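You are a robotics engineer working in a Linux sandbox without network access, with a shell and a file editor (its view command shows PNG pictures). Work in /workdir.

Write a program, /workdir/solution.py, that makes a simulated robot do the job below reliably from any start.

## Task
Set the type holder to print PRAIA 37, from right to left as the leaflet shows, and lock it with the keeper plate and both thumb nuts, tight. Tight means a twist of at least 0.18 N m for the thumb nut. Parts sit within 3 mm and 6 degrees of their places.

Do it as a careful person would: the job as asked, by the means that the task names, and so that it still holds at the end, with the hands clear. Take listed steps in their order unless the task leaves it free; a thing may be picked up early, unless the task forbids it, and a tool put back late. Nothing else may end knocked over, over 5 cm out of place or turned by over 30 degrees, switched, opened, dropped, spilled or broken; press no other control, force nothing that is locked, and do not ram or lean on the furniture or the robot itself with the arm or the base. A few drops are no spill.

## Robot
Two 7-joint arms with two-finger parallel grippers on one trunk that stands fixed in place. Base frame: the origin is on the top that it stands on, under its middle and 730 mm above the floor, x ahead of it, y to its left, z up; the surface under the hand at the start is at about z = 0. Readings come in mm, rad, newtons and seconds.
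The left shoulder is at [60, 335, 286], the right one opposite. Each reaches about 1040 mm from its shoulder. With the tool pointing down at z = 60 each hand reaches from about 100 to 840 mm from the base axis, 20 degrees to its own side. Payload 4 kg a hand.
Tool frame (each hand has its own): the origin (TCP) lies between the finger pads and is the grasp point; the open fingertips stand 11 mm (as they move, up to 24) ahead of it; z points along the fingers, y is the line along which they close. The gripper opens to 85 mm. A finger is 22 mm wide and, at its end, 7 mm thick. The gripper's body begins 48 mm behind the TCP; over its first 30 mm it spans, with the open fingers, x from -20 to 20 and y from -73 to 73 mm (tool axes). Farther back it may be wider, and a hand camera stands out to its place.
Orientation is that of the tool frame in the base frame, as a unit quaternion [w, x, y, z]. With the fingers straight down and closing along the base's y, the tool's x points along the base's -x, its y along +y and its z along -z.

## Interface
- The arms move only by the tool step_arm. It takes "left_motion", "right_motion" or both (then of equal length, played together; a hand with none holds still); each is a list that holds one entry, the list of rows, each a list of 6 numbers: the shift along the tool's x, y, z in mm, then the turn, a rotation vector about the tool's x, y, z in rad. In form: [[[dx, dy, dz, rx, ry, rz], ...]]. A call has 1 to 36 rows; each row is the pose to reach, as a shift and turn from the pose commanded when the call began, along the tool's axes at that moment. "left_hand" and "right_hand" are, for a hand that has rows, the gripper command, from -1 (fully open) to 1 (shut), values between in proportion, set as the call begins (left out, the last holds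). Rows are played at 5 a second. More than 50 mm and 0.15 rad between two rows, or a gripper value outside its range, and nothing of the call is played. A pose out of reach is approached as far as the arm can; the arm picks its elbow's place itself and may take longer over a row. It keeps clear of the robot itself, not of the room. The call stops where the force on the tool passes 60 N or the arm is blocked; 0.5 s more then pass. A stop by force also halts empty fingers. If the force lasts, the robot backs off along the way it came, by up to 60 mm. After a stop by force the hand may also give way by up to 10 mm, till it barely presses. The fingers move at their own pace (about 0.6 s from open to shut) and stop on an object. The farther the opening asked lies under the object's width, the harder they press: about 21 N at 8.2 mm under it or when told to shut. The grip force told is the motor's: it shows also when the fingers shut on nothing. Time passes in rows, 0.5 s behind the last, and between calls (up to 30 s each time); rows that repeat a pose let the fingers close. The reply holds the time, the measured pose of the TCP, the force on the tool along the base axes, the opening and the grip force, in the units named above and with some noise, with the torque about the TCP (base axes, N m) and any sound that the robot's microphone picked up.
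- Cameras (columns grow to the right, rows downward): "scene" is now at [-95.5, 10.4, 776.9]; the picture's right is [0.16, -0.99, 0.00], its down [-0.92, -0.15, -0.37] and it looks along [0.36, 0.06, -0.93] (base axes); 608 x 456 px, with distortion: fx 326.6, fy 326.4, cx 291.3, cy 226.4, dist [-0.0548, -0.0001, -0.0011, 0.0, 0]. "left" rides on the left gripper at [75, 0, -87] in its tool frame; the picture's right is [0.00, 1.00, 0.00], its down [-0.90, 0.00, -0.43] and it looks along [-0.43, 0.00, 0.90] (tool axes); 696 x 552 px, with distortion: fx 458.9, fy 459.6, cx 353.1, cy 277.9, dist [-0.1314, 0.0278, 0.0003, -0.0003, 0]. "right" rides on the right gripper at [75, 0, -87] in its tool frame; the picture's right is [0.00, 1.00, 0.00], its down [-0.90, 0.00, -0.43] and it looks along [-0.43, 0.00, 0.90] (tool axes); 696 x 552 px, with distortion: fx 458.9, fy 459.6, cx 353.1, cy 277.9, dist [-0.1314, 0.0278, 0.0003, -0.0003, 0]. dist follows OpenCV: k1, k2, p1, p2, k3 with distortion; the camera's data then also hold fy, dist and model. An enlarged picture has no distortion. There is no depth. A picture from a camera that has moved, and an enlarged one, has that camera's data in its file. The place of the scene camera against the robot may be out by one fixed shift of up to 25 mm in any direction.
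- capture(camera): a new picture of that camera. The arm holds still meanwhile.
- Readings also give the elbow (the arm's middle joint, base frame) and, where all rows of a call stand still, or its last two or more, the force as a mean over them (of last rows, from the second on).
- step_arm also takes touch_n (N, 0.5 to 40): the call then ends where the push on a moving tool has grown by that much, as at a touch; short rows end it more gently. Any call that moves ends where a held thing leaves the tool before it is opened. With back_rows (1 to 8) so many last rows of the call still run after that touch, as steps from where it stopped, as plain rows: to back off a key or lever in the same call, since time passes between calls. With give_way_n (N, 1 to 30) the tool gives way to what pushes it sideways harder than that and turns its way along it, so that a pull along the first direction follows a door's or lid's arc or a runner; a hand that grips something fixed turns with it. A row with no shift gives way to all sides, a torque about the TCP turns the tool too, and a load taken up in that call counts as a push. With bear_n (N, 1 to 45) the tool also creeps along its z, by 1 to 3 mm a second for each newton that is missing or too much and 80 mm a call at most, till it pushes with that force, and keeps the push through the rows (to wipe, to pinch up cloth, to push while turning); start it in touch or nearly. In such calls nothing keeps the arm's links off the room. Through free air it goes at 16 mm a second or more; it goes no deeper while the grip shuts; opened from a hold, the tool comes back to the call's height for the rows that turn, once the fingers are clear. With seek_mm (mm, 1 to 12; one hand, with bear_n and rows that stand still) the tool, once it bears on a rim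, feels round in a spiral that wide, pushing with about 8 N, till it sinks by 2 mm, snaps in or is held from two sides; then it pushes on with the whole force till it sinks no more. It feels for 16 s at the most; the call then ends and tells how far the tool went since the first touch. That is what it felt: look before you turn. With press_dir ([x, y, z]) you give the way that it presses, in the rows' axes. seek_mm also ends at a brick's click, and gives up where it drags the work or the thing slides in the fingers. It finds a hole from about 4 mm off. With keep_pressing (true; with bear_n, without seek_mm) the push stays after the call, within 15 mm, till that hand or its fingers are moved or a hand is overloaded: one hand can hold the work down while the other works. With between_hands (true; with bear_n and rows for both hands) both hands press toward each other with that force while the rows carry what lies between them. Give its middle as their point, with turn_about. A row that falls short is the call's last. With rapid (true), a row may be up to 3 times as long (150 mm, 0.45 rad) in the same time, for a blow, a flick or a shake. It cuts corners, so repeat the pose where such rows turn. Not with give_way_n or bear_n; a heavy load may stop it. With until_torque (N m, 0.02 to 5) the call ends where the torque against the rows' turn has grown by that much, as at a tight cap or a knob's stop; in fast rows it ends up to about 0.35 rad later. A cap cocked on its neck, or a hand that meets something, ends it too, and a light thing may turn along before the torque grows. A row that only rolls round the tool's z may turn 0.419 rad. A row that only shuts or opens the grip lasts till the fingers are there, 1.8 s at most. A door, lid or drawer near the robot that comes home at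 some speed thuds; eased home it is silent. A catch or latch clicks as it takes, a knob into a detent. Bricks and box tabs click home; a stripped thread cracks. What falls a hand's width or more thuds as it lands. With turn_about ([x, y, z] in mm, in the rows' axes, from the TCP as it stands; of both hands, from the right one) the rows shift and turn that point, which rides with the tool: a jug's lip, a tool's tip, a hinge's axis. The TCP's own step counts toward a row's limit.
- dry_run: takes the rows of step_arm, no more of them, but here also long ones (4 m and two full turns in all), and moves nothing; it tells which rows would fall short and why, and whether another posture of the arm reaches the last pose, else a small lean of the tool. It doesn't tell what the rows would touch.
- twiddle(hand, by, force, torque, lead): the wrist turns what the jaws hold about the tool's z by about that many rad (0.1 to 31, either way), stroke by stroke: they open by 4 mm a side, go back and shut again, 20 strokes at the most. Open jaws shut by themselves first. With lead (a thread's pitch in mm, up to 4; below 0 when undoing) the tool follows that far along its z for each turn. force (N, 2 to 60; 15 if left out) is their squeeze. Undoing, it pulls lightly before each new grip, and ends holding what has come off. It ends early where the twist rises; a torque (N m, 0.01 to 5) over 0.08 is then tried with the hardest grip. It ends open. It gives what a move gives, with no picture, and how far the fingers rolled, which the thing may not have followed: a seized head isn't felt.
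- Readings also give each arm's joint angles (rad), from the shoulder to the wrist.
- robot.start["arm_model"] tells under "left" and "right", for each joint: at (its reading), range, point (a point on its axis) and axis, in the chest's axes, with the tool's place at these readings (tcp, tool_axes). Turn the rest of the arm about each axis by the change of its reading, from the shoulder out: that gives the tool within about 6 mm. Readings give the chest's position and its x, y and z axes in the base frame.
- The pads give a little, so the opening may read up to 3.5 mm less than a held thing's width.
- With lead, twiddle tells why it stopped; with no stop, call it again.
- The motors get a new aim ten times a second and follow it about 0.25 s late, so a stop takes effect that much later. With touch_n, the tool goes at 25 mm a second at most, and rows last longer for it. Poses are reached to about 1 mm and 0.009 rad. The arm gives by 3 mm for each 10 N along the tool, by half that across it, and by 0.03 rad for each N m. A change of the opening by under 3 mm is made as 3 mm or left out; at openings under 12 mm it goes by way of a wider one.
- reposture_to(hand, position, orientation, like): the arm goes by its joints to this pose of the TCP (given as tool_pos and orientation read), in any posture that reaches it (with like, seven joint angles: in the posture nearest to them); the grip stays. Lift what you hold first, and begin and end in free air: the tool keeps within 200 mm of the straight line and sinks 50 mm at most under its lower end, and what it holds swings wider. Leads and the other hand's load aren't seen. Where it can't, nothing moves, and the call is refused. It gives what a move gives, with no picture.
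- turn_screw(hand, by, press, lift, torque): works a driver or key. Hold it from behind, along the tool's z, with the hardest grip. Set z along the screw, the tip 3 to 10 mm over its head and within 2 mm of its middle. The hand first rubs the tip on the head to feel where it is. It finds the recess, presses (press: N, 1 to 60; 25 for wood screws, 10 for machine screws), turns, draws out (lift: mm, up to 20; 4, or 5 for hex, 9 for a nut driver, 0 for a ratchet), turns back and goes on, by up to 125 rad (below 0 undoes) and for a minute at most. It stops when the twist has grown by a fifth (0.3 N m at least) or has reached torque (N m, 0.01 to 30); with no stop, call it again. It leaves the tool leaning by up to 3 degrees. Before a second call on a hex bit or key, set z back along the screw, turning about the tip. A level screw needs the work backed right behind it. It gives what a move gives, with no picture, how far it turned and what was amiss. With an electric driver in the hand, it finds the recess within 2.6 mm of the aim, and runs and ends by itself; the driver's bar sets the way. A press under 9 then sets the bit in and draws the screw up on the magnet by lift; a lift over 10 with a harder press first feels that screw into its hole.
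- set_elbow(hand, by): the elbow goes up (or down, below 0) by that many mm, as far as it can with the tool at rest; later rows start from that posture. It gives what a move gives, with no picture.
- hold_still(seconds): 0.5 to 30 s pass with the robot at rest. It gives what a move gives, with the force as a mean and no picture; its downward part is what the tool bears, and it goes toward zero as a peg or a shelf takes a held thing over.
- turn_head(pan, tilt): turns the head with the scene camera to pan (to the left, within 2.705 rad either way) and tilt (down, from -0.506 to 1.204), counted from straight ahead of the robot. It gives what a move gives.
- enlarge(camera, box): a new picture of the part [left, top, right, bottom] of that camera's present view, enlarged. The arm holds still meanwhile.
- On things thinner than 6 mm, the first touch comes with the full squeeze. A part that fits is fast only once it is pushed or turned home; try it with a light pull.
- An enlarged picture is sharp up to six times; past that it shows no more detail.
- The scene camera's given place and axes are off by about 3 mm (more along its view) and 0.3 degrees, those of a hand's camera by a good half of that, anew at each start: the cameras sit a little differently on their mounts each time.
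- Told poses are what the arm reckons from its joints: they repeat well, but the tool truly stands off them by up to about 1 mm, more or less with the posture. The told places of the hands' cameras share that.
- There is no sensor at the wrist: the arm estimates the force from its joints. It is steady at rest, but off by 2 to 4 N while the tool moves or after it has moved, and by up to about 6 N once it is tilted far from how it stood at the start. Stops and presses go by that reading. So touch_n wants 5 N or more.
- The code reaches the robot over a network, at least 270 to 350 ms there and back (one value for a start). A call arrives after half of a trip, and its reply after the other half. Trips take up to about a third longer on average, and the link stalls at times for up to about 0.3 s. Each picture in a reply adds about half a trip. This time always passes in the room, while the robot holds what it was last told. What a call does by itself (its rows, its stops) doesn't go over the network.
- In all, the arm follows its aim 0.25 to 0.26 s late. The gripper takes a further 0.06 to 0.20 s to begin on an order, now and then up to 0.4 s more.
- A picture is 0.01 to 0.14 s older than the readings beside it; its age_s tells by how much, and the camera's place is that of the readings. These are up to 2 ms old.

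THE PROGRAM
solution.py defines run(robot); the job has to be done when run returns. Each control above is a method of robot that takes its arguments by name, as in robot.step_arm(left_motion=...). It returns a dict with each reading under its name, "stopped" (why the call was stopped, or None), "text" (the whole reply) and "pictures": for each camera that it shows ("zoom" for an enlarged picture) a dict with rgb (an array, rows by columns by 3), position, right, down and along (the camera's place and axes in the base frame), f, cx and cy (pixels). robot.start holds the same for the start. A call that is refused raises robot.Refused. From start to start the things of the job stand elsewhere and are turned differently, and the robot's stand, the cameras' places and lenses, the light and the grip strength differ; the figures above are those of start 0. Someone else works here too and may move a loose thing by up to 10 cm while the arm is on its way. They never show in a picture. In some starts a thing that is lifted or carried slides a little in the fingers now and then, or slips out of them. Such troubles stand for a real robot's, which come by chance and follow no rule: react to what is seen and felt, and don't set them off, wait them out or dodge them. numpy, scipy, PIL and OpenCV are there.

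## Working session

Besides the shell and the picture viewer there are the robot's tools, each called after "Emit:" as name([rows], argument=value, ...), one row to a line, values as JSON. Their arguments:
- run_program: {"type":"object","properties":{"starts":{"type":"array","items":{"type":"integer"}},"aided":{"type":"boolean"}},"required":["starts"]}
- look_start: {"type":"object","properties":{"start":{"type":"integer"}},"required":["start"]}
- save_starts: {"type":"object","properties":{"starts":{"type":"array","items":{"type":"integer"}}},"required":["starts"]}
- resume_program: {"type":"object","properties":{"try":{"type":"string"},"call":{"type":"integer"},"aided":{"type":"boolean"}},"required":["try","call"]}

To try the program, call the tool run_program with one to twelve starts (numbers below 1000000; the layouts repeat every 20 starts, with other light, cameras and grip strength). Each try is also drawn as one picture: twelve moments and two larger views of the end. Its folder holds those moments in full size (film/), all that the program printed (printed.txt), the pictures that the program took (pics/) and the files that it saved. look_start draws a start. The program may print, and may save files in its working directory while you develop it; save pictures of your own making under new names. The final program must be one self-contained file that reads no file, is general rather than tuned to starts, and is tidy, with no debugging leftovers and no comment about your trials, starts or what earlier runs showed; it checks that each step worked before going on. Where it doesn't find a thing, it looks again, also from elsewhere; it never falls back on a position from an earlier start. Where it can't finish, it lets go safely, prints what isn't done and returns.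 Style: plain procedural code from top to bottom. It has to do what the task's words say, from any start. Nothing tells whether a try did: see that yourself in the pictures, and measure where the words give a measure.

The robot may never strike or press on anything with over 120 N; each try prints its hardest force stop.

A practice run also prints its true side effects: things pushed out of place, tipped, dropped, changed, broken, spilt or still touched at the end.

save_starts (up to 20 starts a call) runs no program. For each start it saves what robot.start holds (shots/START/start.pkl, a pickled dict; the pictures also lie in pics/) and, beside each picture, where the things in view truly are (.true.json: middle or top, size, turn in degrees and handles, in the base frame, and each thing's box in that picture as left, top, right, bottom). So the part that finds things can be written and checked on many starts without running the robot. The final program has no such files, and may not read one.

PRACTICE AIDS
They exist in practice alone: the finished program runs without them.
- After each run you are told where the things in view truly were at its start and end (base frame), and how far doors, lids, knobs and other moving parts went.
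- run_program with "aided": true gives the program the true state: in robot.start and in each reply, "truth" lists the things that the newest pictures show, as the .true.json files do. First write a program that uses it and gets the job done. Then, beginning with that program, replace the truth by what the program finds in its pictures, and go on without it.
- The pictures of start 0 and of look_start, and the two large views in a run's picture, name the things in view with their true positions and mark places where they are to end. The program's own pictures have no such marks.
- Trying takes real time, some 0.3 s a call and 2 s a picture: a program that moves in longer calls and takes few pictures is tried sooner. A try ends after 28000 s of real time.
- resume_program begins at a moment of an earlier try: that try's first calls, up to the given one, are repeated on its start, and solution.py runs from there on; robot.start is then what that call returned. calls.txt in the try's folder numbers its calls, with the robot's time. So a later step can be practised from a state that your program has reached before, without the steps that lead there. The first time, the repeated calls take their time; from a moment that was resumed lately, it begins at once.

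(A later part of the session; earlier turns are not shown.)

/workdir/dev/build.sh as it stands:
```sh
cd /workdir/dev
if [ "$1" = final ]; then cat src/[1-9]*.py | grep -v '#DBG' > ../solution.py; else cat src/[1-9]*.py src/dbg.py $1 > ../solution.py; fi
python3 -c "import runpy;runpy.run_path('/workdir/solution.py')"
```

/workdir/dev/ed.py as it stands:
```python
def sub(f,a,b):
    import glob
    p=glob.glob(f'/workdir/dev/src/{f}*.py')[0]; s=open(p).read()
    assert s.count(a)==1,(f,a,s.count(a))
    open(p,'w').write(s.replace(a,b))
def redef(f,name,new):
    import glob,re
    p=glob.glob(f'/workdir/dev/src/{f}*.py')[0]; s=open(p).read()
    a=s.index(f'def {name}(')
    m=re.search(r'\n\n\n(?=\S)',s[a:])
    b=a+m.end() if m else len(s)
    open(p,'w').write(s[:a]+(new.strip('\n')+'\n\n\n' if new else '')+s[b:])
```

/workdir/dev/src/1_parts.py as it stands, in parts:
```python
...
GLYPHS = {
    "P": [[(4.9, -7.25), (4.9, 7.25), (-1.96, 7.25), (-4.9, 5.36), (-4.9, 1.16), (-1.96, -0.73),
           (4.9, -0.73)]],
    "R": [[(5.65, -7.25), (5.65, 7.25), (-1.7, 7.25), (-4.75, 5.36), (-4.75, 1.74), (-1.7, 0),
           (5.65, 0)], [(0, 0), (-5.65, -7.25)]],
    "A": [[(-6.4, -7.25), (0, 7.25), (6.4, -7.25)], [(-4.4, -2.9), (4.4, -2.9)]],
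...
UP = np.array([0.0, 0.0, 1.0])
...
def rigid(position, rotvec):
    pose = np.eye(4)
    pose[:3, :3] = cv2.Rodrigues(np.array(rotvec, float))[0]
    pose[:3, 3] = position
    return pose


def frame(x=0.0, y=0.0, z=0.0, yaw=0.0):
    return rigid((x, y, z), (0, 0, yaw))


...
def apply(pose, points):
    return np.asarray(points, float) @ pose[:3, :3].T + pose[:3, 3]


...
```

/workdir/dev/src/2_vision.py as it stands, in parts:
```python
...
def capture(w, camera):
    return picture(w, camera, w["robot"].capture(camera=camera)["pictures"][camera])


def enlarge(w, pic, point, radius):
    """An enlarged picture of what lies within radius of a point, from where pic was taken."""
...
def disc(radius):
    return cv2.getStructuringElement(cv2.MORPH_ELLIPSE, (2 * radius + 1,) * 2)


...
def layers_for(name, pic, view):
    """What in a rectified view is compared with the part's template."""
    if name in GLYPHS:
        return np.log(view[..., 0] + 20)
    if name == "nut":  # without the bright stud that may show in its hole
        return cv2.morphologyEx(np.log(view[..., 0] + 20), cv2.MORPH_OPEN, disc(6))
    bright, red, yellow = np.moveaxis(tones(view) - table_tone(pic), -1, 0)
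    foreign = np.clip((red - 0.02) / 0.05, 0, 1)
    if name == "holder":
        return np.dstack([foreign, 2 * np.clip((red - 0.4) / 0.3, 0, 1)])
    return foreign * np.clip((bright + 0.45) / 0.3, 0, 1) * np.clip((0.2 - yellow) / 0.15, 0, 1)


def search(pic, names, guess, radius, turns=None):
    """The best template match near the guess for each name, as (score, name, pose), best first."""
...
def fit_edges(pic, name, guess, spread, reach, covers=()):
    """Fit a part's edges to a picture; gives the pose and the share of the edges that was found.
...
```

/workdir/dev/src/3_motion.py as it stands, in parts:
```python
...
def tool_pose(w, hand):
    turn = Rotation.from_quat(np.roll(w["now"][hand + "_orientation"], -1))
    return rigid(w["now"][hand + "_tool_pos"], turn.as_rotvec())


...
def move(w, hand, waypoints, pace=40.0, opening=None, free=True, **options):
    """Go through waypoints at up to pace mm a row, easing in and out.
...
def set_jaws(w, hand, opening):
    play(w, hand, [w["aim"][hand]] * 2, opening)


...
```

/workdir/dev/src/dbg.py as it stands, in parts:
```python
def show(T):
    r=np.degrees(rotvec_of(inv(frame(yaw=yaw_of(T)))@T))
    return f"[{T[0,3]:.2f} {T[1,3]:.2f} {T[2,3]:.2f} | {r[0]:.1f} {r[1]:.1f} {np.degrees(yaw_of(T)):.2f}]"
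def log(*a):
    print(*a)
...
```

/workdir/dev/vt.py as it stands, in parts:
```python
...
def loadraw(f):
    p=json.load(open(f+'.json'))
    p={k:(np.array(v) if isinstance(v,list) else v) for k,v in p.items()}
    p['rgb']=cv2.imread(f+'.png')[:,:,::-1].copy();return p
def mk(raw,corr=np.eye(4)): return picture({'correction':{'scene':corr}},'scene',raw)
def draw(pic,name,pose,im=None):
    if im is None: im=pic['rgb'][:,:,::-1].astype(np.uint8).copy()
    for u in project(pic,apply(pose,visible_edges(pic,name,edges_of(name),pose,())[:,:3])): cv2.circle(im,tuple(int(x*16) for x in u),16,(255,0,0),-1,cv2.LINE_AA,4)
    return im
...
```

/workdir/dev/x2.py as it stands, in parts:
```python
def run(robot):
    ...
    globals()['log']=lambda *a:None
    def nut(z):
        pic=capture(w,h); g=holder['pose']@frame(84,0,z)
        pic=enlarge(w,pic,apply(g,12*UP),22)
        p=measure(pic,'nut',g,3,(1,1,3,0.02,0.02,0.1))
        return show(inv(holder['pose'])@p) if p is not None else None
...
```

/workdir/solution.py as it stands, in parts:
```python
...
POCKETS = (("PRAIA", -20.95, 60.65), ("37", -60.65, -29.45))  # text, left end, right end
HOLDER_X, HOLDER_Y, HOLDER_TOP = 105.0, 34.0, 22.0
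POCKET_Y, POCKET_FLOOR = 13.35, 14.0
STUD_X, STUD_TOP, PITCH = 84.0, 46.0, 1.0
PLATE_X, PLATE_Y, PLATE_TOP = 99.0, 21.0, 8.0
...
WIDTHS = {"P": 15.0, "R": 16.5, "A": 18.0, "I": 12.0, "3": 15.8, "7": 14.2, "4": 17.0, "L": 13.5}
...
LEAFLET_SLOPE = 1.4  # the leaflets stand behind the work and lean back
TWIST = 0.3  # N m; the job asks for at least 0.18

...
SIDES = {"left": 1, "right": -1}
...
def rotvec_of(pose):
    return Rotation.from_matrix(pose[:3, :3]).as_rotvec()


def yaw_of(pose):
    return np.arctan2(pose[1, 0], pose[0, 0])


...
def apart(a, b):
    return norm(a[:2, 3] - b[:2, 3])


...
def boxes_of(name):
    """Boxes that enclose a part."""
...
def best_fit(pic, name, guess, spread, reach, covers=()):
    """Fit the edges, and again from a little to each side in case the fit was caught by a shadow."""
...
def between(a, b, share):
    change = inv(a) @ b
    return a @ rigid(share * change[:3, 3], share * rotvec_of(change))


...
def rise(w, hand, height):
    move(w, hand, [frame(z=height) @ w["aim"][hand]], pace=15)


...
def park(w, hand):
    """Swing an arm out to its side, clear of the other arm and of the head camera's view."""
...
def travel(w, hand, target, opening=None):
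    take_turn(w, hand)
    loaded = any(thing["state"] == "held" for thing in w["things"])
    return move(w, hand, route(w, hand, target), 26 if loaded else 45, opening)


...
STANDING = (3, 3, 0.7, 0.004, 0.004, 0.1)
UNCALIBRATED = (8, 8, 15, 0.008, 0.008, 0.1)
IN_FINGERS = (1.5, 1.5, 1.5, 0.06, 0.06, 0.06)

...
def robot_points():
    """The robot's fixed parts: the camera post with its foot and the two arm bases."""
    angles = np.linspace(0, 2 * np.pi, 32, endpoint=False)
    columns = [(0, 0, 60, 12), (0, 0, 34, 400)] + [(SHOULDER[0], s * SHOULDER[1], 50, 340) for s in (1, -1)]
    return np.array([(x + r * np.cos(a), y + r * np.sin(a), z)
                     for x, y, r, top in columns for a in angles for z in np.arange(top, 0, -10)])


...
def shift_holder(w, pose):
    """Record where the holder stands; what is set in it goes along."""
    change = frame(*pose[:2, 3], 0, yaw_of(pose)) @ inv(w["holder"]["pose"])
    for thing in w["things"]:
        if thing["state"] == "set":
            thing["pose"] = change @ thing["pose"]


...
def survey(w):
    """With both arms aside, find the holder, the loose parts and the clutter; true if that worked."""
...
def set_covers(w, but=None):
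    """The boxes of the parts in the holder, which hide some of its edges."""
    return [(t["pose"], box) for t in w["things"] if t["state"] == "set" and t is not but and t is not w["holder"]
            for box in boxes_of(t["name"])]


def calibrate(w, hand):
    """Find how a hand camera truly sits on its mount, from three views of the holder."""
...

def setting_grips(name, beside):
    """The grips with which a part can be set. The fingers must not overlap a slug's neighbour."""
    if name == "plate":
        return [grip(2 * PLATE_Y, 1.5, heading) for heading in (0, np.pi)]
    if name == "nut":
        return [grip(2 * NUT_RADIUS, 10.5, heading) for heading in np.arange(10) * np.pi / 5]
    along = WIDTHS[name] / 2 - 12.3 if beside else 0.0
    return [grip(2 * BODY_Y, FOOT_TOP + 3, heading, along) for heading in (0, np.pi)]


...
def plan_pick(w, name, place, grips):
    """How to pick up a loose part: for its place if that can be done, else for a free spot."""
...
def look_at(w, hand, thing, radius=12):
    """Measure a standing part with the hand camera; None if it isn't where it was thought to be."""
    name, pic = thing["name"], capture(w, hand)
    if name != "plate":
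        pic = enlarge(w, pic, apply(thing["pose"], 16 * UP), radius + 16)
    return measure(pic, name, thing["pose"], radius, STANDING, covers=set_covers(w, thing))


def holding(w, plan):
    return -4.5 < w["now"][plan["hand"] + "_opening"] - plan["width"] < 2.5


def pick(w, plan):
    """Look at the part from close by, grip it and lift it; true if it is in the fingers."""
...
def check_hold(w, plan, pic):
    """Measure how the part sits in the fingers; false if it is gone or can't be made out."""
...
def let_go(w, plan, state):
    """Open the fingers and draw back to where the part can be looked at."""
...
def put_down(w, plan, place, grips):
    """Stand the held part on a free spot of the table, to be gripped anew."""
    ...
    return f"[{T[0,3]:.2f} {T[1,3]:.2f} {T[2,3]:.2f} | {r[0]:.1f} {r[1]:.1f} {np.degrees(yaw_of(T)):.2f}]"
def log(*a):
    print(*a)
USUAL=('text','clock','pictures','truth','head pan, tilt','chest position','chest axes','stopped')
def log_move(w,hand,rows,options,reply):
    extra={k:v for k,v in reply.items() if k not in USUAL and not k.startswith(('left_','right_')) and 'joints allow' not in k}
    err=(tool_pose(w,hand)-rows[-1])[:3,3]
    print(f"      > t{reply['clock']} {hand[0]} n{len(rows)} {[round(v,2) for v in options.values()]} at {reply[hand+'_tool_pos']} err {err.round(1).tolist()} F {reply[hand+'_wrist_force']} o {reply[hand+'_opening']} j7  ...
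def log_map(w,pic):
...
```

```bash
cd /workdir && cat > dev/t6.py <<'E'
exec(open('/workdir/dev/vt.py').read())
import sys
c=[-0.7147, 0.1243, -2.2309, -0.0007, -0.0001, -0.0006]
H=frame(384.3,-0.95,0.15,np.radians(-86.72))
ims=[]
for k,f in enumerate(sorted(glob.glob('/workdir/runs/012_start0/pics/*_zoom.png'))):
    pic=mk(loadraw(f[:-4]),rigid(c[:3],c[3:]))
    g=H@frame(84,0,30)
    if k%8==0:
        sc,_,p=search(pic,('nut',),g,3)[0]; print(sc,show(inv(g)@p))
        ims.append(draw(pic,'nut',p))
    p,s=max((fit_edges(pic,'nut',g@frame(yaw=a),(1,1,1,0.02,0.02,0.1),1.0) for a in (-0.2,0,0.2)),key=lambda x:x[1])
    print(f[-12:],show(inv(H)@p),round(s,2))
cv2.imwrite('/workdir/dev/a.png',cv2.resize(np.hstack(ims),None,fx=0.45,fy=0.45))
E
python3 dev/t6.py
```

```text
0.6232495903968811 [3.19 -1.68 0.00 | 0.0 0.0 6.00]
292_zoom.png [83.69 -0.28 29.64 | -0.3 -0.0 -17.00] 0.9
296_zoom.png [83.72 -0.28 29.67 | -0.2 0.1 18.91] 0.84
301_zoom.png [83.84 0.04 29.85 | -0.3 -0.0 -16.92] 0.84
307_zoom.png [83.72 -0.06 29.67 | -0.3 0.0 -16.28] 0.84
312_zoom.png [83.72 -0.15 29.70 | -0.3 0.0 -14.50] 0.85
318_zoom.png [83.67 0.05 29.74 | -0.2 0.0 -11.89] 0.85
323_zoom.png [83.70 0.02 29.57 | -0.2 0.1 -9.62] 0.86
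328_zoom.png [83.69 -0.13 29.66 | -0.2 0.1 -6.98] 0.86
0.34189414978027344 [3.03 0.24 0.00 | 0.0 0.0 14.00]
334_zoom.png [83.56 0.11 29.82 | -0.2 0.1 -4.72] 0.88
339_zoom.png [83.57 -0.00 29.98 | -0.1 0.1 -2.30] 0.81
344_zoom.png [83.72 -0.03 29.74 | -0.2 0.1 0.11] 0.83
349_zoom.png [83.61 -0.02 29.60 | -0.1 0.1 2.70] 0.8
355_zoom.png [83.77 -0.09 29.49 | -0.1 0.1 0.72] 0.82
360_zoom.png [83.67 0.03 29.73 | -0.1 0.1 -1.18] 0.82
365_zoom.png [83.63 0.01 29.79 | -0.2 0.1 -3.24] 0.87
371_zoom.png [83.49 -0.04 29.81 | -0.2 0.1 -5.09] 0.84
0.360499769449234 [3.04 0.03 0.00 | 0.0 0.0 10.00]
376_zoom.png [83.61 -0.11 29.66 | -0.2 0.1 -6.77] 0.85
381_zoom.png [83.51 0.04 29.63 | -0.2 0.1 -8.66] 0.84
387_zoom.png [83.51 0.27 29.87 | -0.2 0.0 -10.74] 0.84
392_zoom.png [83.67 0.12 29.74 | -0.3 -0.0 -12.68] 0.83
397_zoom.png [83.37 -0.12 30.00 | -0.3 -0.0 -14.47] 0.86
402_zoom.png [83.66 -0.09 29.53 | -0.4 0.0 -16.38] 0.87
408_zoom.png [83.69 -0.14 29.82 | -0.3 -0.1 -17.43] 0.89
413_zoom.png [83.79 -0.24 29.90 | -0.4 -0.1 -17.90] 0.88
0.43954241275787354 [3.05 -1.39 0.00 | 0.0 0.0 2.00]
418_zoom.png [83.92 -0.12 29.90 | -0.3 -0.1 -18.34] 0.84
423_zoom.png [83.85 0.00 29.81 | -0.3 -0.1 -18.61] 0.88
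429_zoom.png [83.90 0.02 29.86 | -0.4 -0.1 -18.78] 0.88
434_zoom.png [83.97 -0.08 29.74 | -0.2 -0.1 -18.98] 0.82
439_zoom.png [83.94 -0.06 29.81 | -0.2 0.1 16.86] 0.85
444_zoom.png [83.82 -0.14 29.87 | -0.2 -0.1 -19.16] 0.82
450_zoom.png [83.91 0.14 29.66 | -0.3 0.0 16.79] 0.85
455_zoom.png [83.79 0.04 29.73 | -0.2 -0.1 -19.17] 0.82
0.5840495228767395 [2.18 -0.49 0.00 | 0.0 0.0 14.00]
459_zoom.png [83.83 -0.08 29.81 | -0.3 -0.0 16.80] 0.95
```

View /workdir/dev/a.png

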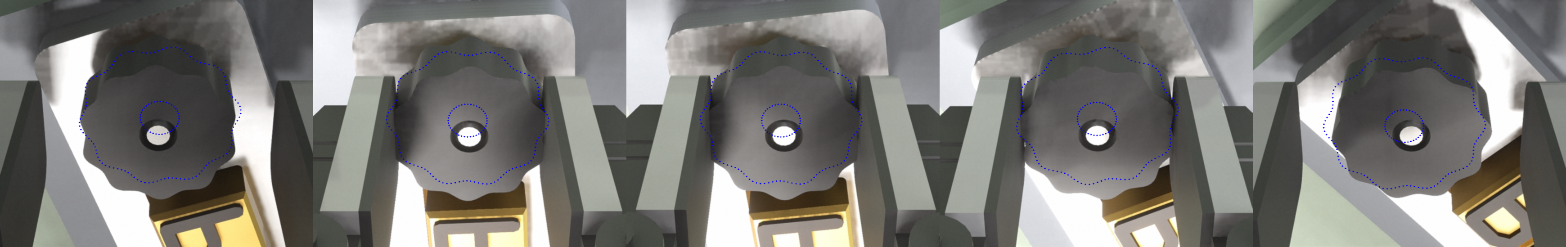

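```bash
cd /workdir && python3 - <<'E'
import sys; sys.path.insert(0,'/workdir/dev')
from ed import *
sub('2','''    if name in GLYPHS:
        return np.log(view[..., 0] + 20)
    if name == "nut":  # without the bright stud that may show in its hole
        return cv2.morphologyEx(np.log(view[..., 0] + 20), cv2.MORPH_OPEN, disc(6))
''','''    if name not in ("holder", "plate"):
        return np.log(view[..., 0] + 20)
''')
s=open('/workdir/dev/x2.py').read()
a=s.index("    def nut(z)")
s=s[:a]+'''    globals()['log_move']=lambda *a:None
    def nut(z=30):
        pic=capture(w,h); g=holder['pose']@frame(84,0,z)
        pic=enlarge(w,pic,apply(g,12*UP),22)
        p,s=max((fit_edges(pic,'nut',g@frame(yaw=a),(1,1,1,0.02,0.02,0.1),1.0) for a in (-0.2,0,0.2)),key=lambda x:x[1])
        return show(inv(holder['pose'])@p),round(s,2)
    for rep,seq in enumerate(((0.1,0.15,0.2,0.25,0.3),(0.18,),(0.18,),(0.3,),(0.3,),(0.4,),(0.4,0.5,0.7,1.0))):
        set_jaws(w,h,0)
        move(w,h,[w['aim'][h]@frame(yaw=-0.9)])
        set_jaws(w,h,36)
        print('undone',nut())
        for t in seq:
            r=robot.twiddle(hand=h,by=2,force=20,torque=t)
            w['now'].update(r); w['aim'][h]=tool_pose(w,h)
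            print(t,r['fingers rolled'],r['strokes'],(r['stopped'] or '')[:60],r['right_tool_pos'][2],nut(),[l for l in r['text'].split('\\n') if not l.startswith(('left','right','chest','head','clock','fingers','strokes','stopped'))])
'''
open('/workdir/dev/x2.py','w').write(s)
E
bash dev/build.sh /workdir/dev/x2.py
```

```text
(no output)
```

Emit:
resume_program(try="010_start0", call=233)

```text
start 0: the program ran to its end; ended at 822 s after 77 calls; force stops 0; side effects: none; picture: runs/013_start0/film.png
truly, at the start (base frame, mm): type holder middle [431.0, 2.0, 23.0], turned -87.0 degrees; letter p slug middle [170.0, 152.0, 12.0], turned -177.0 degrees; letter r slug middle [301.0, -128.0, 12.0], turned 174.0 degrees; letter a slug middle [296.0, -185.0, 12.0], turned 140.0 degrees; letter i slug middle [188.0, -228.0, 12.0], turned 156.0 degrees; letter a slug middle [152.0, 269.0, 12.0], turned -125.0 degrees; figure three slug middle [320.0, 243.0, 12.0], turned 1.0 degrees; figure seven slug middle [272.0, 237.0, 12.0], turned 172.0 degrees; keeper plate middle [194.0, 21.0, 4.0], turned -158.0 degrees; thumb nut middle [442.0, -166.0, 8.0], turned 79.0 degrees; thumb nut middle [369.0, -243.0, 8.0], turned -50.0 degrees; heel tip middle [360.0, -418.0, 135.0], turned -90.0 degrees; heel lift middle [360.0, -418.0, 126.0], turned -90.0 degrees; heel trim middle [360.0, -418.0, 118.0], turned -90.0 degrees; cracked heel block middle [360.0, -418.0, 101.0], turned -90.0 degrees; heel leaflet middle [629.0, -248.0, 133.0], turned -90.0 degrees
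truly, at the end (base frame, mm): type holder middle [431.0, 2.0, 23.0], turned -87.0 degrees; letter p slug middle [388.0, -54.0, 26.0], turned -87.0 degrees; letter r slug middle [387.0, -38.0, 26.0], turned -87.0 degrees; letter a slug middle [387.0, -21.0, 26.0], turned -87.0 degrees; letter i slug middle [386.0, -6.0, 26.0], turned 93.0 degrees; letter a slug middle [385.0, 9.0, 26.0], turned -87.0 degrees; figure three slug middle [383.0, 36.0, 26.0], turned -87.0 degrees; figure seven slug middle [382.0, 52.0, 26.0], turned -87.0 degrees; keeper plate middle [386.0, -1.0, 26.0], turned -87.0 degrees; thumb nut middle [390.0, -85.0, 38.0], turned 38.0 degrees; thumb nut middle [369.0, -243.0, 8.0], turned -50.0 degrees; letter l slug middle [340.0, -195.0, 12.0], turned -90.0 degrees; figure four slug middle [400.0, 165.0, 12.0], turned -90.0 degrees; new heel block middle [319.0, -328.0, 13.0], turned -78.0 degrees; heel leaflet middle [629.0, -248.0, 133.0], turned -90.0 degrees; foil die leaflet middle [629.0, 195.0, 133.0], turned -90.0 degrees
undone ('[83.65 -0.21 30.03 | -0.0 -0.1 -5.39]', np.float64(0.91))
0.1 0.384 2 the twist at the wrist rose to the torque asked for 63.7 ('[83.81 0.03 29.77 | -0.1 0.0 4.05]', np.float64(0.92)) []
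0.15 0.035 2 the twist at the wrist rose to the torque asked for 63.7 ('[83.61 -0.16 29.81 | -0.2 0.0 -3.29]', np.float64(0.9)) []
0.2 0.035 2 the twist at the wrist rose to the torque asked for 63.6 ('[83.63 -0.06 29.88 | -0.2 -0.0 -7.64]', np.float64(0.92)) []
0.25 0.035 2 the twist at the wrist rose to the torque asked for 63.5 ('[83.77 -0.26 29.83 | -0.2 -0.0 -13.17]', np.float64(0.92)) []
0.3 0.035 2 the twist at the wrist rose to the torque asked for 63.2 ('[83.77 0.11 29.68 | -0.3 -0.1 -16.51]', np.float64(0.9)) []
undone ('[83.73 -0.14 30.05 | -0.1 -0.1 -3.77]', np.float64(0.91))
0.18 0.559 2 the twist at the wrist rose to the torque asked for 62.7 ('[83.87 -0.18 29.84 | -0.0 -0.1 -11.89]', np.float64(0.91)) []
undone ('[83.88 -0.46 30.02 | -0.1 -0.2 0.45]', np.float64(0.98))
0.18 0.559 2 the twist at the wrist rose to the torque asked for 62.7 ('[84.03 -0.34 29.89 | -0.1 -0.2 -9.84]', np.float64(0.97)) []
undone ('[84.12 -0.42 30.23 | -0.0 -0.1 4.02]', np.float64(0.97))
0.3 0.733 2 the twist at the wrist rose to the torque asked for 62.2 ('[84.14 -0.21 30.08 | -0.0 -0.2 -14.90]', np.float64(0.98)) []
undone ('[84.15 -0.26 30.12 | 0.0 -0.0 -0.29]', np.float64(0.93))
0.3 0.716 2 the twist at the wrist rose to the torque asked for 62.3 ('[84.08 -0.08 30.02 | 0.0 -0.1 -15.51]', np.float64(0.96)) []
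undone ('[84.31 -0.32 29.89 | -0.0 -0.1 -0.62]', np.float64(0.84))
0.4 2.007 2  62.1 ('[83.91 -0.26 30.15 | -0.1 -0.2 -17.05]', np.float64(0.99)) []
undone ('[84.20 -0.17 30.35 | -0.0 -0.1 7.75]', np.float64(0.96))
0.4 2.007 3  63.0 ('[83.77 -0.20 29.88 | -0.1 -0.1 -16.95]', np.float64(0.83)) []
0.5 2.007 2  63.4 ('[84.25 -0.03 29.86 | -0.1 -0.1 -17.49]', np.float64(0.8)) []
0.7 2.007 2  63.7 ('[84.19 -0.11 29.97 | -0.0 -0.0 -18.24]', np.float64(0.79)) []
1.0 2.007 2  64.4 ('[84.04 -0.12 29.60 | -0.0 -0.1 -18.73]', np.float64(0.79)) []
```

```bash
cd /workdir && cat > dev/src/6_job.py <<'E'
# ---------------------------------------------------------------------------------------------
# Setting the parts
# ---------------------------------------------------------------------------------------------

def list_steps():
    """The parts in the leaflet's order, with their places in the holder."""
    steps = []
    for text, left, right in POCKETS:
        for k, name in enumerate(text):
            right -= WIDTHS[name]
            steps.append({"name": name, "place": frame(right + WIDTHS[name] / 2, 0, POCKET_FLOOR),
                          "grips": setting_grips(name, k > 0), "slack": right - left, "beside": k > 0})
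    steps.append({"name": "plate", "place": frame(z=HOLDER_TOP), "grips": setting_grips("plate")})
    for x in (STUD_X, -STUD_X):
        steps.append({"name": "nut", "place": frame(x, 0, HOLDER_TOP + PLATE_TOP), "grips": setting_grips("nut")})
    return steps


def see_holder(w, pic, guess, spread):
    """The holder's pose in a hand camera's picture, or None if it isn't near the guess."""
    covers = set_covers(w) + [(pic["tool"] @ t["in_hand"], (np.array(low) - 2, np.array(high) + 2))
                              for t in w["things"] if t["state"] == "held" for low, high in boxes_of(t["name"])]
    pose, share = best_fit(pic, "holder", guess, spread, max(spread[0], 1.0), covers)
    log(f"   holder share {share:.2f} {show(pose)}")  #DBG
    return pose if share > 0.6 else None


def bring_over(w, plan, lookout, hover):
    """Carry the part to hover over the holder, measuring the holder on the way and then the part.

    Gives the holder's pose, or None if the part was lost or the holder isn't where it was.
    """
    hand, thing, holder = plan["hand"], plan["thing"], w["holder"]["pose"]
    if not travel(w, hand, holder @ lookout @ inv(thing["in_hand"])):
        return None
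    holder = see_holder(w, capture(w, hand), holder, STANDING)
    if holder is None:
        w["mapped"] = False
        return None
    shift_holder(w, holder)
    if not move(w, hand, [holder @ hover @ inv(thing["in_hand"])], 20):
        return None
    pic = capture(w, hand)
    if not check_hold(w, plan, pic):
        return None
    closer = see_holder(w, pic, holder, JUST_SEEN)
    return holder if closer is None else between(holder, closer, 0.5)


def guide(w, plan, holder, places, pace, **options):
    """Move the held part through poses given in the holder's frame."""
    hold = inv(plan["thing"]["in_hand"])
    done = move(w, plan["hand"], [holder @ place @ hold for place in places], pace, **options)
    log(f"      part at {show(reached(w, plan, holder))} for {show(places[-1])}")  #DBG
    return done


def reached(w, plan, holder):
    """Where the held part is in the holder's frame, by the arm's reading."""
    return inv(holder) @ tool_pose(w, plan["hand"]) @ plan["thing"]["in_hand"]


def ease_down(w, plan, holder, target, wiggles):
    """Lower the held part to the target, wiggling it if it is caught on the way."""
    for size in (0.6, 1.0, 1.5, None):
        guide(w, plan, holder, [target], 1.5, free=False, touch_n=7)
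        height = (reached(w, plan, holder) - target)[2, 3]
        if height < 1.5 or size is None or not holding(w, plan):
            break
        pressed = frame(z=max(height - 2, 0)) @ target
        guide(w, plan, holder, [pressed @ frame(*size * np.array(v)) for v in wiggles] + [pressed], 0.8, free=False)
    return holding(w, plan) and height < 1.5


def camera_side(plan):
    """Toward which end of the holder the hand camera stands when the part is set."""
    return np.sign((plan["place"] @ plan["hold"])[0, 0])


def in_place(pose, place):
    error = inv(place) @ pose
    log(f"   VERIFY {show(error)}")  #DBG
    return norm(error[:2, 3]) < 2.2 and abs(error[2, 3]) < 1.5 and norm(rotvec_of(error)) < 0.06


def verify(w, plan, holder):
    """Look whether the part that was let go sits in its place."""
    thing = plan["thing"]
    thing["pose"] = holder @ plan["place"]
    pose = look_at(w, plan["hand"], thing, 5)
    thing["pose"] = w["holder"]["pose"] @ plan["place"]
    return pose is not None and in_place(pose, holder @ plan["place"])


def set_slug(w, plan, slack):
    """Lower a slug into the pocket, which has that much room to spare, and slide it up to the right."""
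    place = plan["place"]
    aside = frame(x=-4) @ place
    lookout = frame(x=30 * camera_side(plan) - place[0, 3], z=42) @ place
    holder = bring_over(w, plan, lookout, frame(z=32) @ aside)
    if holder is None:
        return False
    rim = HOLDER_TOP - POCKET_FLOOR
    entry = frame(x=-min(slack / 2, 2.0)) @ place
    way_down = [frame(z=29) @ aside, frame(z=rim + 3) @ aside, frame(z=rim + 2) @ entry]
    if not (guide(w, plan, holder, way_down, 5, touch_n=8)
            and ease_down(w, plan, holder, frame(z=0.3) @ entry, [(0, 1), (-0.5, -1), (0.5, 0)])):
        return False
    if slack > 4:
        guide(w, plan, holder, [frame(x=0.5, z=0.2) @ place], 1.0, free=False)
    let_go(w, plan, "set")
    return verify(w, plan, holder)


def set_plate(w, plan):
    place = plan["place"]
    holder = bring_over(w, plan, frame(30 * camera_side(plan), -50, 42) @ place, frame(z=32) @ place)
    wiggles = [(0, 1), (1, 0), (0, -1), (-1, 0), (0, 0, 0, 0.012), (0, 0, 0, -0.012)]
    if not (holder is not None
            and guide(w, plan, holder, [frame(z=STUD_TOP - HOLDER_TOP + 2.5) @ place], 3, touch_n=8)
            and ease_down(w, plan, holder, place, wiggles)):
        return False
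    let_go(w, plan, "set")
    return verify(w, plan, holder)


def nut_height(w, hand, seat, guess):
    """How high a nut on its stud stands over its seat, or None if it isn't seen there."""
    pic = enlarge(w, capture(w, hand), apply(seat, (guess + 12) * UP), 24)
    fits = [fit_edges(pic, "nut", seat @ frame(z=height, yaw=turn), ON_STUD, 1.5)
            for height in {guess, 1, 3, 5} for turn in (-0.21, 0, 0.21)]
    pose, share = max(fits, key=lambda fit: fit[1])
    log(f"   nut {show(inv(seat) @ pose)} share {share:.2f}")  #DBG
    return (pose - seat)[2, 3] if share > 0.6 and apart(pose, seat) < 2 else None


def tighten(w, plan, seat):
    """Run a nut down its thread; true once it sits on the plate and has taken the twist."""
    hand, height, twist = plan["hand"], THREAD, FIRM_TWIST
    for _ in range(8):
        turn = min(max(height, 0) / PITCH * 2 * np.pi + 3, 15)
        reply = w["robot"].twiddle(hand=hand, by=float(turn), force=20, torque=twist, lead=PITCH)
        w["now"].update(reply)
        w["aim"][hand] = tool_pose(w, hand)
        log_move(w, hand, [w["aim"][hand]], {"twiddle": turn, "t": twist}, reply)  #DBG
        if reply[hand + "_opening"] < plan["opening"] - 3:
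            set_jaws(w, hand, plan["opening"])
        was_down = height < 0.8
        height = nut_height(w, hand, seat, max(height - reply["fingers rolled"] / (2 * np.pi) * PITCH, 0))
        if height is None:
            return False
        if height < 0.8 and "torque asked for" in (reply["stopped"] or ""):
            return True
        if was_down:
            twist = LEAST_TWIST
        nut = frame(*seat[:3, 3] + height * UP, yaw_of(w["aim"][hand] @ inv(plan["hold"])))
        move(w, hand, [nut @ plan["hold"]], 2)
    return False


def set_nut(w, plan):
    place = plan["place"]
    back = frame(*-25 * (place @ plan["hold"])[:2, 0], 30)
    holder = bring_over(w, plan, back @ place, frame(z=24) @ place)
    if not (holder is not None
            and guide(w, plan, holder, [frame(z=STUD_TOP + 2.5 - place[2, 3]) @ place], 3, touch_n=8)
            and ease_down(w, plan, holder, frame(z=THREAD - 0.5) @ place, [(0, 1), (1, 0), (0, -1), (-1, 0)])):
        return False
    tight = tighten(w, plan, holder @ place)
    let_go(w, plan, "set")
    plan["thing"]["pose"] = w["holder"]["pose"] @ place
    return tight


def set_part(w, plan, step):
    if step["name"] == "plate":
        return set_plate(w, plan)
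    if step["name"] == "nut":
        return set_nut(w, plan)
    return set_slug(w, plan, step["slack"])


def install(w, step):
    for _ in range(12):
        checkpoint(w)  #DBG
        if not w["mapped"]:
            w["mapped"] = survey(w)
        plan = plan_pick(w, step["name"], step["place"], step["grips"])
        if plan is None:
            return False
        elif plan["hand"] not in w["calibrated"]:
            w["mapped"] = calibrate(w, plan["hand"])
        elif pick(w, plan):
            if plan["place"] is not None and set_part(w, plan, step):
                return True
            if plan["thing"]["state"] == "held" and holding(w, plan):
                if plan["place"] is not None:
                    rise(w, plan["hand"], 35)
                put_down(w, plan, step["place"], step["grips"])
            if plan["thing"]["state"] != "loose":
                log("LOST")  #DBG
                plan["thing"]["state"] = "loose"
                rise(w, plan["hand"], 40)
                capture(w, plan["hand"])
                w["mapped"] = False
    return False


def run(robot):
    holder = {"name": "holder", "pose": frame(), "state": "set"}
    w = {"robot": robot, "now": dict(robot.start), "holder": holder, "things": [holder], "failures": [],
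         "clutter": robot_points(), "working": set(SIDES), "calibrated": set(), "mapped": False,
         "correction": {camera: np.eye(4) for camera in ("scene", *SIDES)}, "mounts": {hand: [] for hand in SIDES}}
    w["aim"] = {hand: tool_pose(w, hand) for hand in SIDES}
    w = restore(w)  #DBG
    robot.turn_head(pan=0.0, tilt=1.1)
    steps = list_steps()
    for step in steps[sum(thing["state"] == "set" for thing in w["things"]) - 1:]:
        if not install(w, step):
            print("Not done:", step["name"])
            break
    for hand in SIDES:
        park(w, hand)
    summary(w)  #DBG
E
python3 - <<'E'
import sys; sys.path.insert(0,'/workdir/dev')
from ed import *
sub('1','STUD_X, STUD_TOP, PITCH = 84.0, 46.0, 1.0','STUD_X, STUD_TOP, THREAD, PITCH = 84.0, 46.0, 6.0, 1.0')
sub('1','TWIST = 0.3  # N m; the job asks for at least 0.18','FIRM_TWIST, LEAST_TWIST = 0.28, 0.21  # N m; the job asks for at least 0.18')
sub('4','IN_FINGERS = ','JUST_SEEN = (0.2, 0.2, 0.2, 0.002, 0.002, 0.002)\nON_STUD = (1, 1, 1.5, 0.01, 0.01, 0.1)\nIN_FINGERS = ')
sub('5','def setting_grips(name, beside):','def setting_grips(name, beside=False):')
sub('dbg','''def log(*a):
    print(*a)
''','''import pickle,base64,zlib
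LOG=[]
def log(*a):
    s=' '.join(map(str,a)); LOG.append(s)
    if __name__=='__main__' or 'loadraw' in globals(): print(s)
    else: open('log.txt','a').write(s+'\\n')
RESUME=None
def checkpoint(w):
    d={k:v for k,v in w.items() if k not in('robot','now','head_view')}
    if 'head_view' in w: d['head_view']={**w['head_view'],'rgb':w['head_view']['rgb'].astype(np.uint8)}
    t=w['now']['clock']; log(f'== checkpoint {t}')
    open(f'ck_{t}.pkl','wb').write(zlib.compress(pickle.dumps(d)))
def restore(w):
    if RESUME is None: return w
    d=pickle.loads(zlib.decompress(base64.b64decode(RESUME)))
    if 'head_view' in d: d['head_view']['rgb']=d['head_view']['rgb'].astype(np.float32)
    return {**w,**d}
def summary(w):
    print('set',sum(t['state']=='set' for t in w['things'])-1,'picks',sum(l.startswith('pick') for l in LOG),'stops',[l[l.index('STOP')+5:][:28] for l in LOG if 'STOP' in l])
''')
sub('dbg'," o {reply[hand+'_opening']} "," o {reply[hand+'_opening']} g {reply[hand+'_gripper_force']} ")
E
cat > dev/resume.sh <<'E'
# usage: resume.sh RUN CLOCK
cd /workdir; bash dev/build.sh
python3 - "$@" <<'P'
import sys,base64
r,t=sys.argv[1:3]
open('solution.py','a').write('\nRESUME=%r\n'%base64.b64encode(open(f'runs/{r}/ck_{t}.pkl','rb').read()))
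P
grep " $2 s" runs/$1/calls.txt
E
bash dev/build.sh
```

```text
(no output)
```

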